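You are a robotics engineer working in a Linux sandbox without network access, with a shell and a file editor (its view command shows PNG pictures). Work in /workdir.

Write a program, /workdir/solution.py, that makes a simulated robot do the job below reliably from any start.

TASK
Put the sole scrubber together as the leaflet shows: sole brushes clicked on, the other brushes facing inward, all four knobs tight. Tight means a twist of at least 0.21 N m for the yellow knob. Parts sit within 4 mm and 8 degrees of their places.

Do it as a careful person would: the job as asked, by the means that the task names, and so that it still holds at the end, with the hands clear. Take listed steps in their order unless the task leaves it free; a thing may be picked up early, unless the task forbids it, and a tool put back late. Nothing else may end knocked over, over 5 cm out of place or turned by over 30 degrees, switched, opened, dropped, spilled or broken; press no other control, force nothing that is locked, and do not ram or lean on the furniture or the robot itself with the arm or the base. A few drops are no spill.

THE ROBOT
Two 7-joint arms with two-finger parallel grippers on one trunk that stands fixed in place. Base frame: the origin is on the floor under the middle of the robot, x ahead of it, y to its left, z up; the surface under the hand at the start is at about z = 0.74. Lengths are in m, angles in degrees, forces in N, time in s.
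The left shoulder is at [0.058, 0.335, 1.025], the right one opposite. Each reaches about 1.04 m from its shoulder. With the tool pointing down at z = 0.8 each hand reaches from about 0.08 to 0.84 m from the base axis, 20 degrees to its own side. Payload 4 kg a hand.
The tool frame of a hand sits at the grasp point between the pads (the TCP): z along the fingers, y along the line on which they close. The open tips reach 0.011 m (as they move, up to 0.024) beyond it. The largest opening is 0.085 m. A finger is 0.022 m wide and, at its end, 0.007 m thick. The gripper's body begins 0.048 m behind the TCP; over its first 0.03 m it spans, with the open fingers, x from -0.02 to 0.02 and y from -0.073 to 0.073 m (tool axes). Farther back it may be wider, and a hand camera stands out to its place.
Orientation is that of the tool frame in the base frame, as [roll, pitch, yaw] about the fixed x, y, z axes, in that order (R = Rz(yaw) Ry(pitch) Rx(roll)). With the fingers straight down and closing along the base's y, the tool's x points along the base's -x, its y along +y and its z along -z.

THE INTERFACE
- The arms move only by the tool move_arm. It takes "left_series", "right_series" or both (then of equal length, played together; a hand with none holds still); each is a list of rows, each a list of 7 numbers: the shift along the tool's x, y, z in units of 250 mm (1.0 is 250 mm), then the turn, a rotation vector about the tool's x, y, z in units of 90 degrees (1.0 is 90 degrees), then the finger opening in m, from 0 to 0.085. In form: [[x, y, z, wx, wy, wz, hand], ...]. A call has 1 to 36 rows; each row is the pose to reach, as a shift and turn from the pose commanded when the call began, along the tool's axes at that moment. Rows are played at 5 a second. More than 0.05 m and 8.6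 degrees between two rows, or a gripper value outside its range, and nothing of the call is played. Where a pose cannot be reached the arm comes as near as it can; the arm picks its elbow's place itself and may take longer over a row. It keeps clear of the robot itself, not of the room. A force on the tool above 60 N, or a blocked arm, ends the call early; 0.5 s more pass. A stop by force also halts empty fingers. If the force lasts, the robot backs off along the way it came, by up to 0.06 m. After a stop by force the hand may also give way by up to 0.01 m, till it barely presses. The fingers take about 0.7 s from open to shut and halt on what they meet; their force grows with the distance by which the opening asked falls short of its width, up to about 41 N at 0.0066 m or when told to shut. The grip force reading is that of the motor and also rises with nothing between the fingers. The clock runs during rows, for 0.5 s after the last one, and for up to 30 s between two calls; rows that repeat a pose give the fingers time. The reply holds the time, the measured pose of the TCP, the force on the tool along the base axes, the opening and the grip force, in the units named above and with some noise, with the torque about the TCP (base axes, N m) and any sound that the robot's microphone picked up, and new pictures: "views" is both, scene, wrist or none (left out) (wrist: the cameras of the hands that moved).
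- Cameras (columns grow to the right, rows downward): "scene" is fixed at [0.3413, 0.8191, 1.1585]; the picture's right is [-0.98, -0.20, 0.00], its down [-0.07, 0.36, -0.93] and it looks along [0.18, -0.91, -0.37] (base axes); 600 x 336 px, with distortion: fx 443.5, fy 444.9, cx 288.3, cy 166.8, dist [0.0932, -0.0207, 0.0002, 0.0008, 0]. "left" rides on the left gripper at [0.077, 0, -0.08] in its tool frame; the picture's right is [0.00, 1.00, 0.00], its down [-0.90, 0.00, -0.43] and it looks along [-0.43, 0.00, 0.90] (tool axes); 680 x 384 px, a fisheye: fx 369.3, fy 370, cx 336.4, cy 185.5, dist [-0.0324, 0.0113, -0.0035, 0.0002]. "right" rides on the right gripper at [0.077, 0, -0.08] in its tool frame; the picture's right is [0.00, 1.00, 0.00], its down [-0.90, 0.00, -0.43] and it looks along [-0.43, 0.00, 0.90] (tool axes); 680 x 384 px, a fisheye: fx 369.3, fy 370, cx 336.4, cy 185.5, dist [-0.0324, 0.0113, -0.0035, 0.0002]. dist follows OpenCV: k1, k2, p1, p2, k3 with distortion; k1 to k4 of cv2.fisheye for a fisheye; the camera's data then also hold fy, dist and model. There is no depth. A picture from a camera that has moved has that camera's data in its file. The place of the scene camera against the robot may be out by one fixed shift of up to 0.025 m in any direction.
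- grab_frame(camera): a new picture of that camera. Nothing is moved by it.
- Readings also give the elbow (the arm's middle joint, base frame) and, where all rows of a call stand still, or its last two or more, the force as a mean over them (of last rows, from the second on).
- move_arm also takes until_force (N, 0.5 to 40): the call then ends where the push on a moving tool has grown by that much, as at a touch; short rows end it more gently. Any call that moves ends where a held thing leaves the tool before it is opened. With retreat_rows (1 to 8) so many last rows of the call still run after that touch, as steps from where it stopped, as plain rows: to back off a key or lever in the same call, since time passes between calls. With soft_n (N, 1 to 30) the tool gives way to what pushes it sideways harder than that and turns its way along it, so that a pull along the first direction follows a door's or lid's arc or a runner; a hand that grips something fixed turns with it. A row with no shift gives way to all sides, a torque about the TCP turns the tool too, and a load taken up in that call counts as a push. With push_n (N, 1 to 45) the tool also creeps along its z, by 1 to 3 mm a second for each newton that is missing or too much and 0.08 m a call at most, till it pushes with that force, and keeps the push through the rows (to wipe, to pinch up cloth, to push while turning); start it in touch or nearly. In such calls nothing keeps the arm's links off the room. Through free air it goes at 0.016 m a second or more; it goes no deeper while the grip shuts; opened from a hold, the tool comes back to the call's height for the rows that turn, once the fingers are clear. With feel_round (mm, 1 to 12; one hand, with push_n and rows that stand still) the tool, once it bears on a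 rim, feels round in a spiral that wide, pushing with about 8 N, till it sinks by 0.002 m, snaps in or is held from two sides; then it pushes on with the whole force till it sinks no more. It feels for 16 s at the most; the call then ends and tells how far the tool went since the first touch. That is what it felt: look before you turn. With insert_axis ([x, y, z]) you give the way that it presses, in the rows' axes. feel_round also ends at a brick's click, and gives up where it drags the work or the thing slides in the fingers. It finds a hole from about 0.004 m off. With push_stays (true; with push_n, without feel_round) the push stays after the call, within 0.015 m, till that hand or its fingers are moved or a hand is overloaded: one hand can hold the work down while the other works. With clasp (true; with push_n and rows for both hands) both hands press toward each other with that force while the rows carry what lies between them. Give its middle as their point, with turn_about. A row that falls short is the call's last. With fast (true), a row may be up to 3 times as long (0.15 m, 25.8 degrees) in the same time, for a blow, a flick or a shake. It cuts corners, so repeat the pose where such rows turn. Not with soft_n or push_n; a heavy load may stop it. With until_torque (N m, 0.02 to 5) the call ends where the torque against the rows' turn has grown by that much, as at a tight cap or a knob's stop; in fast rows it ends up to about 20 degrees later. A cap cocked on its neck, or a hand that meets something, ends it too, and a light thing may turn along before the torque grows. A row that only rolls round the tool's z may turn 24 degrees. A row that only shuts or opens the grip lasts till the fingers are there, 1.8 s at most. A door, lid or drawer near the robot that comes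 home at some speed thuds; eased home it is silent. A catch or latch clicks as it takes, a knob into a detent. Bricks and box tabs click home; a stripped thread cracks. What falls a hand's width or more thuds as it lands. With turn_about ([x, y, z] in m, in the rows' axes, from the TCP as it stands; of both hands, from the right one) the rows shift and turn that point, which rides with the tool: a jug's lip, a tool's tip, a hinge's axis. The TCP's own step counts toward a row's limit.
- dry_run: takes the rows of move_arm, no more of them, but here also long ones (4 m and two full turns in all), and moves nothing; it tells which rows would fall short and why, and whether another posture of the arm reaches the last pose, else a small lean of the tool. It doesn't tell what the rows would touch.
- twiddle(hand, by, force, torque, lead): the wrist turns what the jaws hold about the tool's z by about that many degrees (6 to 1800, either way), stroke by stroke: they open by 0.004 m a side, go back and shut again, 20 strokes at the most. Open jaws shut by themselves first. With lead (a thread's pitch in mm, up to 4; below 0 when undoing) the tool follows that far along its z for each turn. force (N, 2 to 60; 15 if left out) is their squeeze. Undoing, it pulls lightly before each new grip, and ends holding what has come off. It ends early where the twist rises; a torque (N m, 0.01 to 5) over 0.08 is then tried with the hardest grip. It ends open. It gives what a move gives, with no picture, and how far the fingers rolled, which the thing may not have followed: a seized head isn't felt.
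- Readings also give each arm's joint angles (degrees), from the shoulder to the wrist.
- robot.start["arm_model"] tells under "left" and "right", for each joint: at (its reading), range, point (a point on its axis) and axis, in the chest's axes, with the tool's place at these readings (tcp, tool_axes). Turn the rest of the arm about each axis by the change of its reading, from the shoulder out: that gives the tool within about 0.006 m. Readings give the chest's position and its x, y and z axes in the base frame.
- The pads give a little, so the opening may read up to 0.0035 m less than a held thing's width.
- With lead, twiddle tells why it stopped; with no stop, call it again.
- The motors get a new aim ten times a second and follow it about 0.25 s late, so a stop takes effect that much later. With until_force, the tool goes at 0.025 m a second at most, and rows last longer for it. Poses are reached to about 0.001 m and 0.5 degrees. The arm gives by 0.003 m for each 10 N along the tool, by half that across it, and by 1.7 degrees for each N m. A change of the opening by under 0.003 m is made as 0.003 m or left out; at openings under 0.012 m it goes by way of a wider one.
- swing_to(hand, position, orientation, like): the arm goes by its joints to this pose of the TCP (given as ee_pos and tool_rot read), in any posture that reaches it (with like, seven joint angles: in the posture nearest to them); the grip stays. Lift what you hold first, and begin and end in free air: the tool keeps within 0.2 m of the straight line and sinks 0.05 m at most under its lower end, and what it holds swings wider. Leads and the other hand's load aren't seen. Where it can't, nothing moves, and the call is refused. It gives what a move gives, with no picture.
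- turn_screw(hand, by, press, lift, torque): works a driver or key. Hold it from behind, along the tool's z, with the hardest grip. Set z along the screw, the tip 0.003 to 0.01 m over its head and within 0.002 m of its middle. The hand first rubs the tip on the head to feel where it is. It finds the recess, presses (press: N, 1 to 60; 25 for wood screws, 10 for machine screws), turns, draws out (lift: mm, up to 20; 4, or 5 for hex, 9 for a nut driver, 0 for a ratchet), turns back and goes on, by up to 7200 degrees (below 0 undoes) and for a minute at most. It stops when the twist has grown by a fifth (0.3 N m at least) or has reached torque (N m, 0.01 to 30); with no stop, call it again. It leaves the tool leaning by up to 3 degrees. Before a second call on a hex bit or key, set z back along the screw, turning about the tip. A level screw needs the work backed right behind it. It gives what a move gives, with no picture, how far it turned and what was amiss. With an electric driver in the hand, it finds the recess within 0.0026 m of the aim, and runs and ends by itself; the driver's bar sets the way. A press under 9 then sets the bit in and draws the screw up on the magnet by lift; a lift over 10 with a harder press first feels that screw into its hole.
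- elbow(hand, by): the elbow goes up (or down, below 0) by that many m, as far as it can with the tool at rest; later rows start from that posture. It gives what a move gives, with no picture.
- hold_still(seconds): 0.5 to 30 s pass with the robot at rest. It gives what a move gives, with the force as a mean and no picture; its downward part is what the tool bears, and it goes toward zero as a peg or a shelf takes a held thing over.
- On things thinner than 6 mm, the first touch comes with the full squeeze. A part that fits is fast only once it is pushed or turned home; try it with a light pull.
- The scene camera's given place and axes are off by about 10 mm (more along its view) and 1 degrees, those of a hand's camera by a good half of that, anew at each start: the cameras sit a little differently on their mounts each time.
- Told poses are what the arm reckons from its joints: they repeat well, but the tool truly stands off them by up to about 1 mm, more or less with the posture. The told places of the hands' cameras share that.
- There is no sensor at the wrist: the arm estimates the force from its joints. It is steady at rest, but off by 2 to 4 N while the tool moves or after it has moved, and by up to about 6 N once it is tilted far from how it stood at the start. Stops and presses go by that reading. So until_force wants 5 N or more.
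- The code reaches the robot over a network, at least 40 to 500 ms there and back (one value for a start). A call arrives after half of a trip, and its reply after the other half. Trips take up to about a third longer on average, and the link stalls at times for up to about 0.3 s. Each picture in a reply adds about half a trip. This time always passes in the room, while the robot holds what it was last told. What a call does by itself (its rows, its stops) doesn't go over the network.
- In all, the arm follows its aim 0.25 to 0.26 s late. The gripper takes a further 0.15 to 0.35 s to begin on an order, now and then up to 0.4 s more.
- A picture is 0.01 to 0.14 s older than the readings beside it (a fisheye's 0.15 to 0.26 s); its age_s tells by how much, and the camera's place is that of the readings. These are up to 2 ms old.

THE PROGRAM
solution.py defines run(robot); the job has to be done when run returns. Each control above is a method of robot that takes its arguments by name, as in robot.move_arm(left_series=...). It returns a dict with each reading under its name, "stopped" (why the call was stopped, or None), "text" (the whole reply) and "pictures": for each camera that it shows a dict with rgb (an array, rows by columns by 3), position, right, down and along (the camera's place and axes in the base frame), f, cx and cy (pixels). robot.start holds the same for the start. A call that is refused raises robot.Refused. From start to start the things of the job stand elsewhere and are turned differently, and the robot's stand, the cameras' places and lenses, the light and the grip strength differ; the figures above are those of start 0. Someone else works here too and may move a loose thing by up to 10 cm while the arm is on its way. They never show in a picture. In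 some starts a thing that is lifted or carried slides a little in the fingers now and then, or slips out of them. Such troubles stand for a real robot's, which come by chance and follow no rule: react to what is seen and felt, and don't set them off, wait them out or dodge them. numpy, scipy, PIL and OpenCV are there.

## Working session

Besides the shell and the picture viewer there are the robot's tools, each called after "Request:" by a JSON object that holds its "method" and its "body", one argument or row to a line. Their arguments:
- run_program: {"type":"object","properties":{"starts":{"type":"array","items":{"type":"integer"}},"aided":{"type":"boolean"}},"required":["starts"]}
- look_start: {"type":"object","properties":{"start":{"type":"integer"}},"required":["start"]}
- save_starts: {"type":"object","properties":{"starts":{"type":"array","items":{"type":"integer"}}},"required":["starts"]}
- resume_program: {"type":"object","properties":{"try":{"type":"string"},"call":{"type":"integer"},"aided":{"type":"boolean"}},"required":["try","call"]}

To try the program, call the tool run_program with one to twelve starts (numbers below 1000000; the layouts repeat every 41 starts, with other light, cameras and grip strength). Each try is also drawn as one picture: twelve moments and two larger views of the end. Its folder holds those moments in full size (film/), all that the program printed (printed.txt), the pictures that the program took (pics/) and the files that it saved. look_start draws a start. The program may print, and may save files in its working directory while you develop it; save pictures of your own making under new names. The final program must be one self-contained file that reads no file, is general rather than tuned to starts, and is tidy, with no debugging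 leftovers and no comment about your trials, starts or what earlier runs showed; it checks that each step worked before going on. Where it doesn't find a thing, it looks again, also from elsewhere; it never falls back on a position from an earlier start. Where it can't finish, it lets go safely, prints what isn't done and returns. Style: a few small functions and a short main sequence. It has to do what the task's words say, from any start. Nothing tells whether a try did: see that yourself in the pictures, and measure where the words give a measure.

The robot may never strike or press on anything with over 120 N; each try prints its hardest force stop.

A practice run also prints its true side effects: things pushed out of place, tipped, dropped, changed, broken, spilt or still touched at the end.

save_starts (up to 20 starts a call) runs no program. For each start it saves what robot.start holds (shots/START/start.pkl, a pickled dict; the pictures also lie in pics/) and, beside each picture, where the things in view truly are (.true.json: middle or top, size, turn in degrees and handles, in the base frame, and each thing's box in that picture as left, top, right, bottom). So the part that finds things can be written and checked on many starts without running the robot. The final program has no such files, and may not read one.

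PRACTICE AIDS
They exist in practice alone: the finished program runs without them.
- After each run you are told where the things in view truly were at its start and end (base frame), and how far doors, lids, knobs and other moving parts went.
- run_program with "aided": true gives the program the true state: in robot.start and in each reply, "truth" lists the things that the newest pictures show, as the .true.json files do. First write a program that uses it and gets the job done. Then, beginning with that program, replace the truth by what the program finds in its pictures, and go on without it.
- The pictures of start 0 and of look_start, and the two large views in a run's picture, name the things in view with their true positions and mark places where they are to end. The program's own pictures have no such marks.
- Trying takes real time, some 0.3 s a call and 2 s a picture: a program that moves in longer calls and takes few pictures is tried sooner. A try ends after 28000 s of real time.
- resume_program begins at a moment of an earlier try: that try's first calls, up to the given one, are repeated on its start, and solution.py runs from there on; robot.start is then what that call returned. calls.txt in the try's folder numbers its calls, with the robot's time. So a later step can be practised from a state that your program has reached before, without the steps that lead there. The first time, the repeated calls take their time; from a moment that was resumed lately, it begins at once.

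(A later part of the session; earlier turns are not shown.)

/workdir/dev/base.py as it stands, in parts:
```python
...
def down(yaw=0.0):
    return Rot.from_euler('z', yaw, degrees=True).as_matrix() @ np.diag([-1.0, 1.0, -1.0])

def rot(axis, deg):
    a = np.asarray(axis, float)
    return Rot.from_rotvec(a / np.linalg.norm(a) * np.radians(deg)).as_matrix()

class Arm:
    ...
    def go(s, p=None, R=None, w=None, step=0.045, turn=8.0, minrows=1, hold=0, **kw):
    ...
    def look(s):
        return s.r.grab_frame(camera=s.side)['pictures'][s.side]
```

Request:
{"method": "run_program", "body": {
  "starts": [0],
  "aided": true
}}

```text
start 0: the program ran to its end; ended at 11 s after 11 calls; force stops 0; side effects: none; picture: runs/004_start0/film.png
truly, at the start (base frame, m): scrubber base middle [0.565, 0.0, 0.792], turned -92.0 degrees; red toe brush middle [0.452, 0.184, 0.756], turned 87.0 degrees; blue side brush middle [0.591, -0.2, 0.76], turned -96.0 degrees; blue side brush middle [0.555, -0.29, 0.76], turned -101.0 degrees; spacer sleeve middle [0.413, 0.073, 0.759], turned -18.0 degrees; spacer sleeve middle [0.427, 0.294, 0.759], turned 124.0 degrees; spacer sleeve middle [0.393, -0.076, 0.759], turned 144.0 degrees; spacer sleeve middle [0.456, -0.186, 0.759], turned 54.0 degrees; black sole brush middle [0.721, 0.108, 0.758], turned -9.0 degrees; cream sole brush middle [0.697, 0.294, 0.758], turned 87.0 degrees; black sole brush middle [0.646, 0.23, 0.758], turned 99.0 degrees; yellow knob middle [0.408, -0.015, 0.75], turned 108.0 degrees; yellow knob middle [0.368, 0.289, 0.75], turned 4.0 degrees; yellow knob middle [0.411, -0.287, 0.75], turned 41.0 degrees; yellow knob middle [0.718, -0.195, 0.75], turned -89.0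 degrees; red tape gun middle [0.547, 0.424, 0.769], turned 10.0 degrees
truly, at the end (base frame, m): scrubber base middle [0.565, 0.0, 0.792], turned -92.0 degrees; red toe brush middle [0.452, 0.184, 0.756], turned 87.0 degrees; blue side brush middle [0.591, -0.2, 0.76], turned -96.0 degrees; blue side brush middle [0.555, -0.29, 0.76], turned -101.0 degrees; spacer sleeve middle [0.413, 0.073, 0.759], turned -18.0 degrees; spacer sleeve middle [0.427, 0.294, 0.759], turned 124.0 degrees; spacer sleeve middle [0.393, -0.076, 0.759], turned 144.0 degrees; spacer sleeve middle [0.456, -0.186, 0.759], turned 54.0 degrees; black sole brush middle [0.721, 0.108, 0.758], turned -9.0 degrees; cream sole brush middle [0.697, 0.294, 0.758], turned 87.0 degrees; black sole brush middle [0.646, 0.23, 0.758], turned 99.0 degrees; yellow knob middle [0.408, -0.015, 0.75], turned 108.0 degrees; yellow knob middle [0.368, 0.289, 0.75], turned 4.0 degrees; yellow knob middle [0.411, -0.287, 0.75], turned 41.0 degrees; yellow knob middle [0.718, -0.195, 0.75], turned -89.0 degrees; sole scrubber leaflet middle [0.878, -0.124, 0.873], turned -92.0 degrees
tool's z of: [360.0, -40.0]
chest position: [-0.0002, -0.0, 1.0247]
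chest axes: [[1.0, 0.0, 0.0], [0.0, 1.0, -0.0001], [0.0, 0.0001, 1.0]]
time_s: 6.6
left_ee_pos: [0.3998, 0.3999, 1.1001]
left_tool_rot: [179.9, -0.1, -180.0]
left_contact_force: [-3.7, 0.8, 1.9]
left_ft_torque: [0.01, -0.54, -0.06]
left_grip_width: 0.0852
left_finger_force: 0.2
left_joint angles: [-71.3, 30.5, -95.7, 90.0, 30.4, 92.9, 156.3]
left_elbow: [0.115, 0.5309, 1.3909]
right_ee_pos: [0.7602, 0.0694, 1.0501]
right_tool_rot: [-179.8, 35.0, -179.9]
right_contact_force: [0.9, -0.1, -1.0]
right_ft_torque: [0.01, -0.38, -0.03]
right_grip_width: 0.0852
right_finger_force: 0.0
right_joint angles: [34.0, 56.2, -15.9, 26.9, 36.8, 71.5, 136.6]
right_elbow: [0.352, -0.1401, 1.2603]
right joints allow a turn about the tool's z of: [320.0, -40.0]
chest position: [-0.0002, -0.0001, 1.0247]
chest axes: [[1.0, 0.0001, 0.0], [-0.0001, 1.0, 0.0001], [0.0, -0.0001, 1.0]]
time_s: 9.0
left_ee_pos: [0.3999, 0.3999, 1.1]
left_tool_rot: [-180.0, -0.1, -180.0]
left_contact_force: [-4.1, 0.6, 0.9]
left_ft_torque: [0.06, -0.53, -0.09]
left_grip_width: 0.0852
left_finger_force: 0.1
left_joint angles: [-71.3, 30.5, -95.7, 90.0, 30.4, 93.0, 156.3]
left_elbow: [0.115, 0.5309, 1.3909]
right_ee_pos: [0.7206, -0.0698, 0.9501]
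right_tool_rot: [-180.0, 35.0, -179.8]
right_contact_force: [0.1, 1.5, -1.7]
right_ft_torque: [-0.17, -0.32, -0.16]
right_grip_width: 0.0852
right_finger_force: 0.1
right_joint angles: [21.0, 40.7, -13.0, 77.2, 41.8, 37.9, 123.6]
right_elbow: [0.317, -0.2369, 1.345]
right joints allow a turn about the tool's z of: [360.0, -60.0]
chest position: [-0.0002, -0.0, 1.0247]
chest axes: [[1.0, 0.0, 0.0], [0.0, 1.0, 0.0], [0.0, 0.0, 1.0]]
time_s: 11.2
left_ee_pos: [0.4, 0.3999, 1.1]
left_tool_rot: [-180.0, -0.1, -180.0]
left_contact_force: [-4.1, 0.1, 0.8]
left_ft_torque: [0.14, -0.51, -0.09]
left_grip_width: 0.0852
left_finger_force: 0.0
left_joint angles: [-71.3, 30.5, -95.7, 90.0, 30.4, 93.0, 156.3]
left_elbow: [0.1151, 0.5309, 1.39]
right_ee_pos: [0.7204, 0.0699, 0.9512]
right_tool_rot: [180.0, 35.1, -179.8]
right_contact_force: [-0.3, 0.6, -1.6]
right_ft_torque: [-0.14, -0.47, -0.08]
right_grip_width: 0.0852
right_finger_force: 0.1
right_joint angles: [34.2, 51.3, -12.9, 55.4, 41.4, 52.2, 120.5]
right_elbow: [0.3341, -0.15, 1.2889]
right joints allow a turn about the tool's z of: [340.0, -60.0]
chest position: [-0.0002, -0.0, 1.0247]
chest axes: [[1.0, 0.0, 0.0], [0.0, 1.0, 0.0], [0.0, 0.0, 1.0]]
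```

```bash
cd /workdir && ls -R runs/004_start0 | head -60; cat runs/004_start0/calls.txt | cut -c1-200; head -c 2500 runs/004_start0/printed.txt; python3 -c "
import cv2,glob,numpy as np
fs=sorted(glob.glob('runs/004_start0/pics/*right.png'));print(fs)
ims=[cv2.resize(cv2.imread(f)[::-1,::-1],None,fx=1.5,fy=1.5,interpolation=cv2.INTER_CUBIC) for f in fs[-5:]]
cv2.imwrite('dev/a.png',np.vstack([np.hstack(ims[1:3]),np.hstack(ims[3:5])]))
cv2.imwrite('dev/b.png',ims[0])
"
```

```text
runs/004_start0:
calls.txt
film
film.png
pics
printed.txt
solution.py

runs/004_start0/film:
00_0s.png
01_0s.png
02_5s.png
03_5s.png
04_5s.png
05_5s.png
06_11s.png
07_11s.png
08_11s.png
09_11s.png
10_11s.png
11_11s.png

runs/004_start0/pics:
000_left.json
000_left.png
000_right.json
000_right.png
000_scene.json
000_scene.png
003_right.json
003_right.png
006_right.json
006_right.png
008_right.json
008_right.png
010_right.json
010_right.png
013_right.json
013_right.png
1 1.6 s move_arm
2 3.9 s move_arm
3 4.0 s grab_frame
4 5.2 s move_arm
5 5.2 s grab_frame
6 6.6 s move_arm
7 6.6 s grab_frame
8 9.0 s move_arm
9 9.0 s grab_frame
10 11.2 s move_arm
11 11.2 s grab_frame
[{'name': 'scrubber base', 'centre': [0.565, 0.0, 0.792], 'size': [0.225, 0.22, 0.104], 'yaw': -92.0, 'tilt': 0, 'foot_top_z': [0.74, 0.844]}]
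time_s: 1.6
left_ee_pos: [0.3989, 0.4, 1.0995]
left_tool_rot: [-179.8, 0.1, 180.0]
left_contact_force: [-3.2, 1.1, 0.4]
left_ft_torque: [0.04, -0.42, -0.01]
left_grip_width: 0.0852
left_finger_force: 0.1
left_joint angles: [-71.9, 30.6, -96.1, 90.3, 30.3, 92.6, 156.4]
left_elbow: [0.113, 0.532, 1.3899]
right_ee_pos: [0.443, -0.1238, 1.1279]
right_tool_rot: [-180.0, 0.0, 179.9]
right_contact_force: [-0.7, 0.0, -0.6]
right_ft_torque: [0.0, -0.07, 0.07]
right_grip_width: 0.0852
right_finger_force: 0.1
right_joint angles: [11.5, 18.5, -25.0, 71.0, 7.7, 92.1, 144.9]
right_elbow: [0.1901, -0.31, 1.4249]
left joints allow a turn about the tool's z of: [50.0, -360.0]
chest position: [-0.0003, -0.0, 1.0247]
chest axes: [[1.0, 0.0, 0.0001], [0.0, 1.0, 0.0], [-0.0001, 0.0, 1.0]]
dict_keys(['stopped', 'text', 'time_s', 'left_ee_pos', 'left_tool_rot', 'left_contact_force', 'left_ft_torque', 'left_grip_width', 'left_finger_force', 'left_joint angles', 'left_elbow', 'right_ee_pos', 'right_tool_rot', 'right_contact_force', 'right_ft_torque', 'right_grip_width', 'right_finger_force', 'right_joint angles', 'right_elbow', "left joints allow a turn about the tool's z of", 'chest position', 'chest axes', 'truth', 'pictures'])
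time_s: 3.9
left_ee_pos: [0.3999, 0.4, 1.1]
left_tool_rot: [-180.0, -0.1, -180.0]
left_contact_force: [-2.7, 1.4, 0.7]
left_ft_torque: [-0.03, -0.4, -0.08]
left_grip_width: 0.0852
left_finger_force: 0.1
left_joint angles: [-71.3, 30.5, -95.7, 90.0, 30.4, 92.9, 156.3]
left_elbow: [0.1148, 0.531, 1.3898]
right_ee_pos: [0.6604, -0.0001, 1.0197]
right_tool_rot: [180.0, 35.1, -179.8]
right_contact_force: [-0.2, -0.1, -1.6]
right_ft_torque: [-0.03, -0.33, -0.15]
right_grip_width: 0.0852
right_finger_force: 0.0
right_joint angles: [29.9, 35.4, -14.2, 73.6, 40.1, 49.9, 120.1]
right_elbow: [0.273, -0.214, 1.369]
right joints allow a turn about the tool's z of: [360.0, -60.0]
chest position: [-0.0002, -0.0, 1.0247]
chest axes: [[1.0, 0.0, 0.0], [0.0, 1.0, 0.0], [0.0, 0.0, 1.0]]
time_s: 5.2
left_ee_pos: [0.3999, 0.3999, 1.1]
left_tool_rot: [-180.0, -0.1, -180.0]
left_contact_force: [-2.5, 1.1, 1.3]
left_ft_torque: [0.01, -0.36, -0.06]
left_grip_width: 0.0852
left_finger_force: 0.0
left_joint angles: [-71.3, 30.5, -95.7, 90.1, 30.4, 92.9, 156.3]
left_elbow: [0.115, 0.5309, 1.3909]
right_ee_pos: [0.7598, -0.0695, 1.0499]
right_['runs/004_start0/pics/000_right.png', 'runs/004_start0/pics/003_right.png', 'runs/004_start0/pics/006_right.png', 'runs/004_start0/pics/008_right.png', 'runs/004_start0/pics/010_right.png', 'runs/004_start0/pics/013_right.png']
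```

View /workdir/dev/a.png

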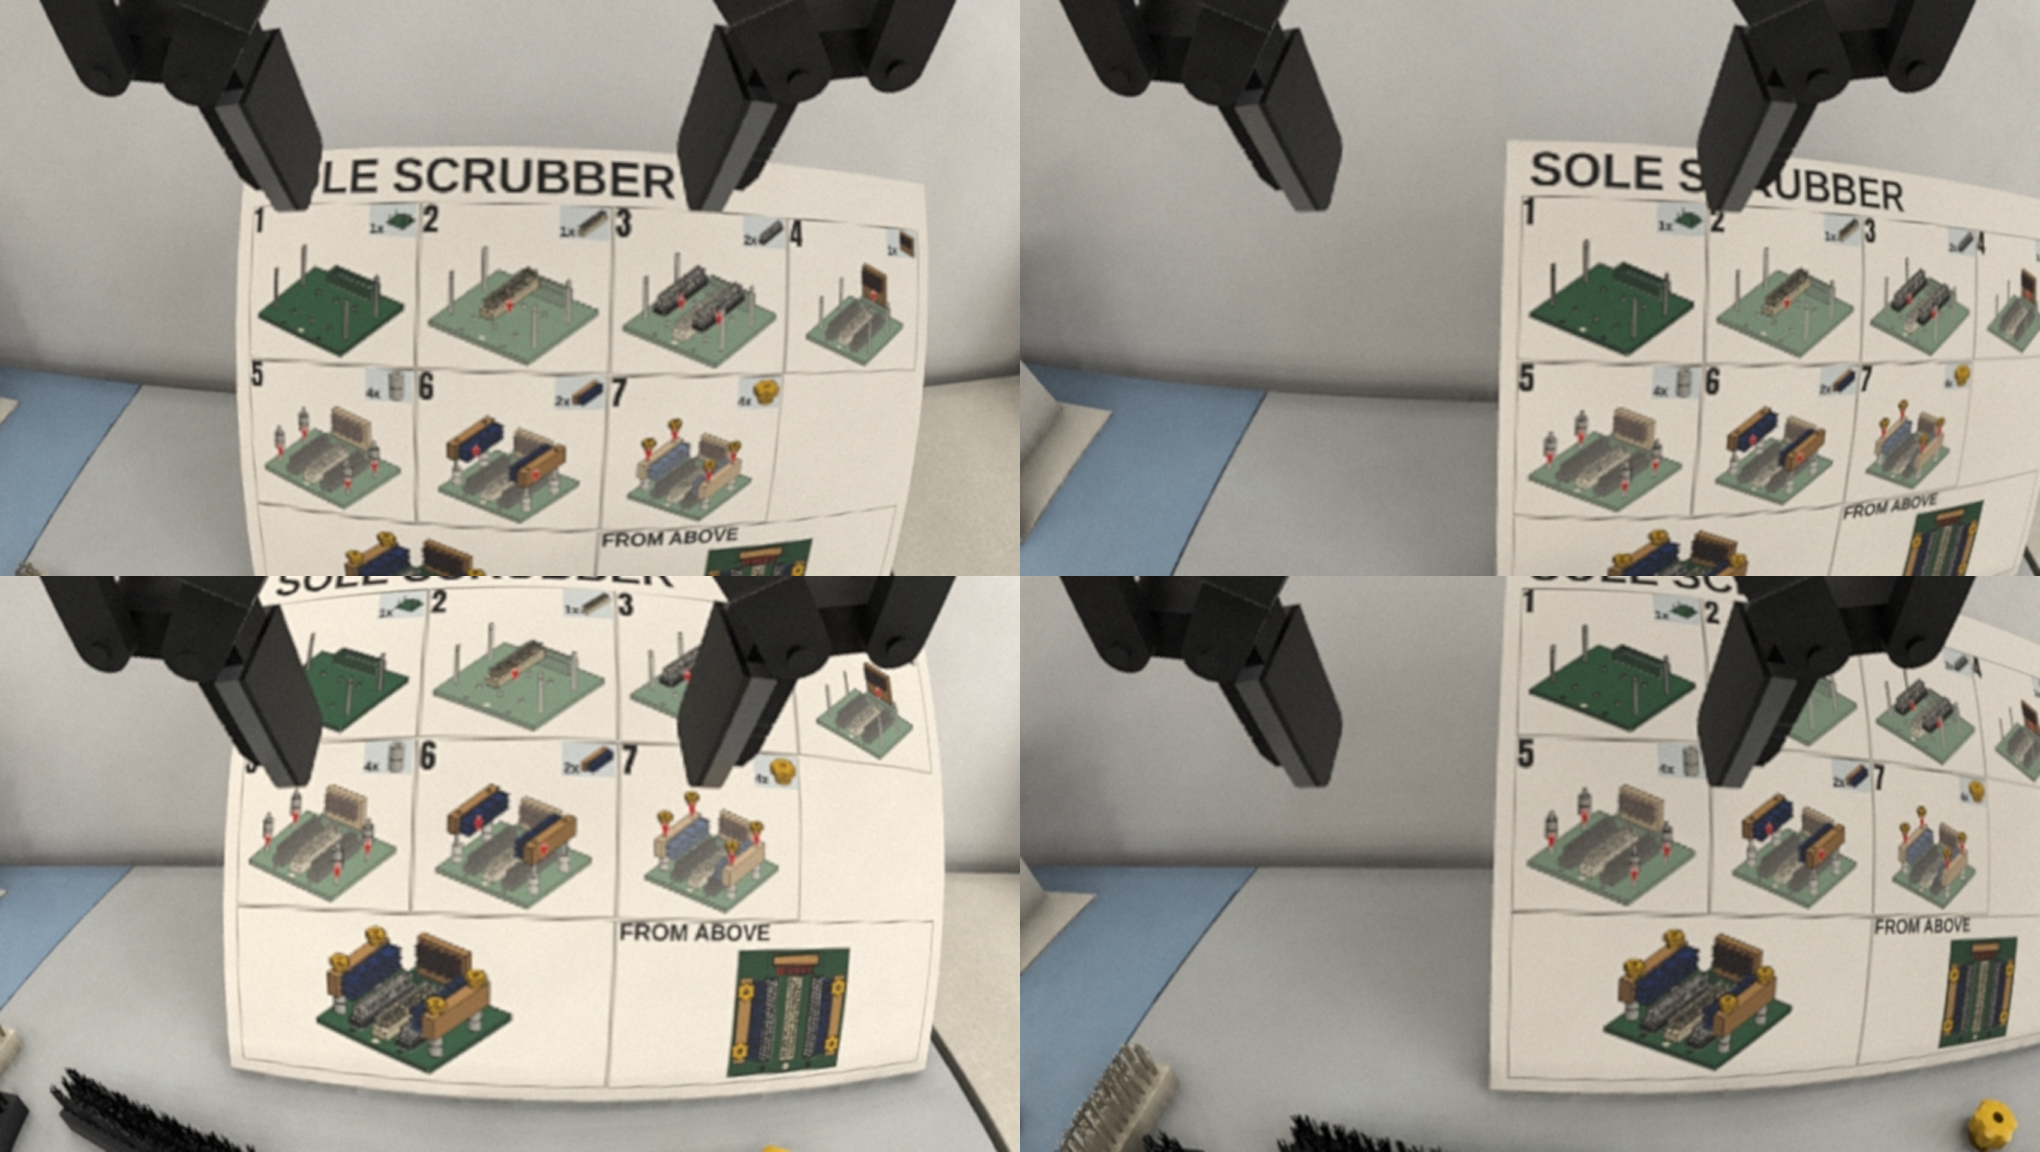

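View /workdir/runs/004_start0/film.png

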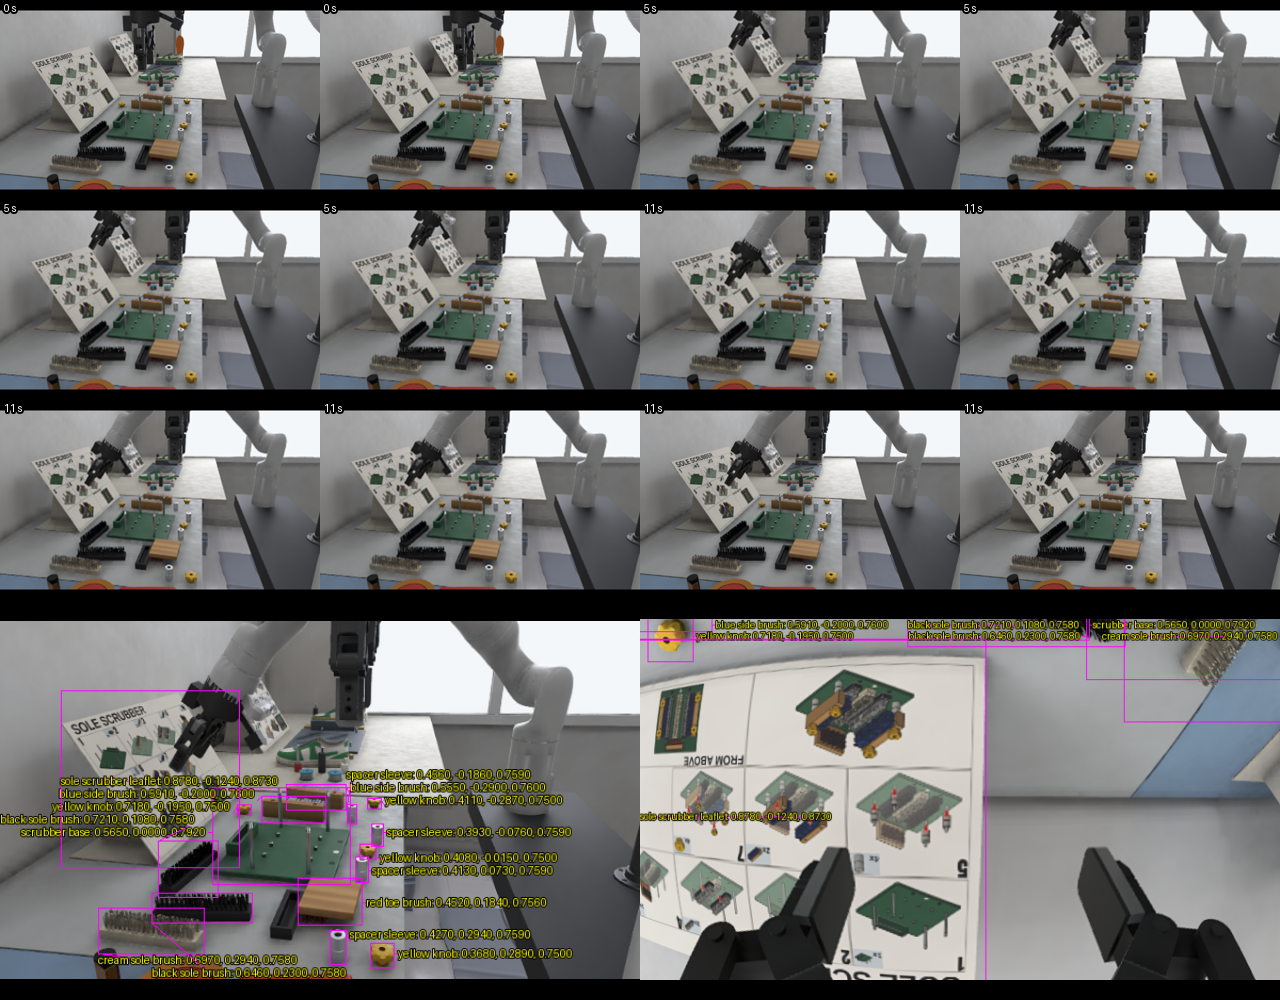

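```bash
cd /workdir && cat dev/base.py > solution.py; cat >> solution.py <<'EOF'

CAM = np.array([0.077, 0, -0.08]); ALONG = np.array([-0.43, 0, 0.903])
def view(A, target, dist, yaw=0, tilt=0):
    # tilt: camera's angle from the vertical
    R = rot([0,0,1], yaw) @ rot([0, 1, 0], 25.5 - tilt) @ down()
    p = np.array(target) - R @ (CAM + dist * ALONG)
    A.go([A.p[0], A.p[1], max(A.p[2], p[2])])
    A.go([p[0], p[1], A.p[2]], R)
    r = A.go(p, R, hold=2)
    print(target, dist, yaw, tilt, np.round(p, 3), r[A.side + '_ee_pos'], r['stopped'], r[A.side + '_joint angles'])
    pic = A.look()
    PICS.append((A.side, r[A.side + '_ee_pos'], r[A.side + '_tool_rot'], pic))
PICS = []
def run(robot):
    st = {'r': robot.start}
    L, R = Arm(robot, 'left', st), Arm(robot, 'right', st)
    r = L.go([0.4, 0.45, 1.1], down())
    b = [0.565, 0, 0.76]
    view(R, b, 0.30, 0, 0)
    view(R, b, 0.30, 0, 20)
    view(R, b, 0.28, 60, 15)
    view(R, b, 0.28, 120, 15)
    view(R, b, 0.28, -60, 15)
    view(R, b, 0.28, -90, 40)
    view(R, b, 0.28, 0, 50)
    view(R, [0.591, -0.2, 0.77], 0.2, 0, 10)
    view(R, [0.591, -0.2, 0.77], 0.2, 0, 55)
    view(R, [0.40, -0.045, 0.76], 0.16, 0, 10)
    view(R, [0.40, -0.045, 0.76], 0.17, 0, 60)
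    R.go([0.4, -0.4, 1.1], down())
    t = [0.452, 0.184, 0.756]
    view(L, t, 0.2, 0, 5)
    view(L, t, 0.22, 0, 70)
    view(L, t, 0.22, -90, 65)
    view(L, t, 0.22, 90, 65)
    view(L, [0.67, 0.26, 0.76], 0.2, 0, 10)
    view(L, [0.67, 0.26, 0.76], 0.2, 0, 60)
    view(L, [0.67, 0.26, 0.76], 0.2, -90, 50)
    pickle.dump(PICS, open('pics.pkl', 'wb'))
EOF
```

```text
(no output)
```

Request:
{"method": "run_program", "body": {
  "starts": [0],
  "aided": true
}}

```text
start 0: the program ran to its end; ended at 93 s after 74 calls; force stops 0; side effects: none; picture: runs/005_start0/film.png
truly, at the start (base frame, m): scrubber base middle [0.565, 0.0, 0.792], turned -92.0 degrees; red toe brush middle [0.452, 0.184, 0.756], turned 87.0 degrees; blue side brush middle [0.591, -0.2, 0.76], turned -96.0 degrees; blue side brush middle [0.555, -0.29, 0.76], turned -101.0 degrees; spacer sleeve middle [0.413, 0.073, 0.759], turned -18.0 degrees; spacer sleeve middle [0.427, 0.294, 0.759], turned 124.0 degrees; spacer sleeve middle [0.393, -0.076, 0.759], turned 144.0 degrees; spacer sleeve middle [0.456, -0.186, 0.759], turned 54.0 degrees; black sole brush middle [0.721, 0.108, 0.758], turned -9.0 degrees; cream sole brush middle [0.697, 0.294, 0.758], turned 87.0 degrees; black sole brush middle [0.646, 0.23, 0.758], turned 99.0 degrees; yellow knob middle [0.408, -0.015, 0.75], turned 108.0 degrees; yellow knob middle [0.368, 0.289, 0.75], turned 4.0 degrees; yellow knob middle [0.411, -0.287, 0.75], turned 41.0 degrees; yellow knob middle [0.718, -0.195, 0.75], turned -89.0 degrees; red tape gun middle [0.547, 0.424, 0.769], turned 10.0 degrees
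truly, at the end (base frame, m): scrubber base middle [0.566, 0.002, 0.792], turned -93.0 degrees; red toe brush middle [0.452, 0.184, 0.756], turned 87.0 degrees; blue side brush middle [0.591, -0.2, 0.76], turned -96.0 degrees; blue side brush middle [0.555, -0.29, 0.76], turned -101.0 degrees; spacer sleeve middle [0.408, 0.087, 0.759], turned -21.0 degrees; spacer sleeve middle [0.427, 0.294, 0.759], turned 124.0 degrees; spacer sleeve middle [0.393, -0.076, 0.759], turned 144.0 degrees; spacer sleeve middle [0.456, -0.186, 0.759], turned 54.0 degrees; black sole brush middle [0.721, 0.108, 0.758], turned -9.0 degrees; cream sole brush middle [0.697, 0.294, 0.758], turned 87.0 degrees; black sole brush middle [0.646, 0.23, 0.758], turned 99.0 degrees; yellow knob middle [0.408, -0.015, 0.75], turned 108.0 degrees; yellow knob middle [0.368, 0.289, 0.75], turned 4.0 degrees; yellow knob middle [0.411, -0.287, 0.75], turned 41.0 degrees; red tape gun middle [0.547, 0.424, 0.769], turned 10.0 degrees; brown carton right wall middle [0.538, 0.62, 0.744], turned to 2.0 degrees (shut 90.0, open 0.0)
truly, parts that move: brown carton right wall turns from 90 (shut) to 0 (open) degrees: 2 at the start, 2 to 2 on the way, 2 at the end
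[0.565, 0, 0.76] 0.3 0 0 [0.6   0.    0.955] [0.562, -0.0611, 0.9588] None [25.0, 48.0, -0.1, 50.1, -5.6, 92.2, 154.7]
[0.565, 0, 0.76] 0.3 0 20 [0.532 0.    0.955] [0.495, -0.0606, 0.9424] None [35.5, 27.6, 2.2, 90.7, 3.5, 54.5, 144.1]
[0.565, 0, 0.76] 0.28 60 15 [ 0.559 -0.01   0.938] [0.5263, -0.0703, 0.9323] None [10.5, 42.6, -46.6, 80.5, 43.5, 73.8, 174.3]
[0.565, 0, 0.76] 0.28 120 15 [ 0.571 -0.01   0.938] [0.529, -0.0707, 0.9336] None [3.9, 76.6, -106.9, 82.9, 92.0, 117.4, 175.5]
[0.565, 0, 0.76] 0.28 -60 15 [0.559 0.01  0.938] [0.5324, -0.0486, 0.934] None [-12.0, 53.4, -80.5, 95.4, 67.1, 65.3, 2.4]
[0.565, 0, 0.76] 0.28 -90 40 [0.565 0.085 0.916] [0.5868, 0.0082, 0.9266] None [20.0, 62.3, -61.5, 47.9, 60.6, 96.6, -9.5]
[0.565, 0, 0.76] 0.28 0 50 [0.454 0.    0.899] [0.4549, 0.0093, 0.8756] None [26.2, 56.4, -62.8, 97.6, 82.4, 89.3, 26.2]
[0.591, -0.2, 0.77] 0.2 0 10 [ 0.609 -0.2    0.869] [0.4612, -0.2432, 0.8437] None [-40.7, 68.6, -90.1, 111.9, 67.8, 71.9, 73.8]
[0.591, -0.2, 0.77] 0.2 0 55 [ 0.534 -0.2    0.853] [0.4073, -0.1959, 0.8139] None [16.1, 53.3, -54.5, 136.7, 93.9, 81.1, -4.0]
[0.4, -0.045, 0.76] 0.16 0 10 [ 0.425 -0.045  0.82 ] [0.4249, -0.0071, 0.7868] None [-2.5, 66.3, -72.9, 104.6, 72.9, 58.7, 47.0]
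[0.4, -0.045, 0.76] 0.17 0 60 [ 0.362 -0.045  0.823] [0.3765, 0.0328, 0.7786] None [47.9, 65.7, -46.9, 98.0, 82.7, 90.4, 5.4]
[0.452, 0.184, 0.756] 0.2 0 5 [0.479 0.184 0.853] [0.479, 0.184, 0.8539] None [-14.0, 60.0, -62.1, 80.8, 37.7, 84.0, 130.5]
[0.452, 0.184, 0.756] 0.22 0 70 [0.356 0.184 0.828] [0.3811, 0.1831, 0.851] None [-6.8, 43.7, -73.2, 145.1, 98.2, 66.0, 40.6]
[0.452, 0.184, 0.756] 0.22 -90 65 [0.452 0.273 0.836] [0.388, 0.1871, 0.8587] None [-15.2, 52.6, -86.0, 145.0, 97.3, 75.4, 50.0]
[0.452, 0.184, 0.756] 0.22 90 65 [0.452 0.095 0.836] [0.5271, 0.1719, 0.8404] None [27.7, 72.8, 13.1, 34.0, 0.9, 116.8, 27.2]
[0.67, 0.26, 0.76] 0.2 0 10 [0.688 0.26  0.859] [0.5662, 0.4629, 0.8368] None [-27.0, 58.3, -21.6, 58.5, 10.6, 86.3, 141.1]
[0.67, 0.26, 0.76] 0.2 0 60 [0.606 0.26  0.838] [0.5074, 0.4017, 0.8237] None [24.1, 34.4, 21.5, 121.5, 49.7, 19.1, 80.6]
[0.67, 0.26, 0.76] 0.2 -90 50 [0.67  0.31  0.848] [0.5155, 0.4753, 0.8324] None [-63.3, 100.5, -120.4, 104.1, 90.7, 102.6, 175.5]
```

```bash
cd /workdir && cat > dev/mont.py <<'EOF'
import cv2,glob,numpy as np,sys
def mont(fs,out,cols=3,scale=1.0):
    ims=[]
    for f in fs:
        im=cv2.imread(f); im=cv2.resize(im,(int(680*scale),int(384*scale)),interpolation=cv2.INTER_CUBIC if scale>1 else cv2.INTER_AREA)
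        cv2.putText(im,f.split('/')[-1][:-4],(5,16),0,0.5,(0,0,255),1); ims.append(im)
    while len(ims)%cols: ims.append(np.zeros_like(ims[0]))
    cv2.imwrite(out,np.vstack([np.hstack(ims[i:i+cols]) for i in range(0,len(ims),cols)]))
if __name__=='__main__':
    run,a,b=sys.argv[1],int(sys.argv[2]),int(sys.argv[3])
    fs=sorted(glob.glob(f'/workdir/runs/{run}*/pics/*.png'))
    print(len(fs))
    mont(fs[a:b],'/workdir/dev/a.png',int(sys.argv[4]) if len(sys.argv)>4 else 3,float(sys.argv[5]) if len(sys.argv)>5 else 1)
EOF
python3 dev/mont.py 005 3 12; cp dev/a.png dev/b.png; python3 dev/mont.py 005 12 21
```

```text
21
21
```

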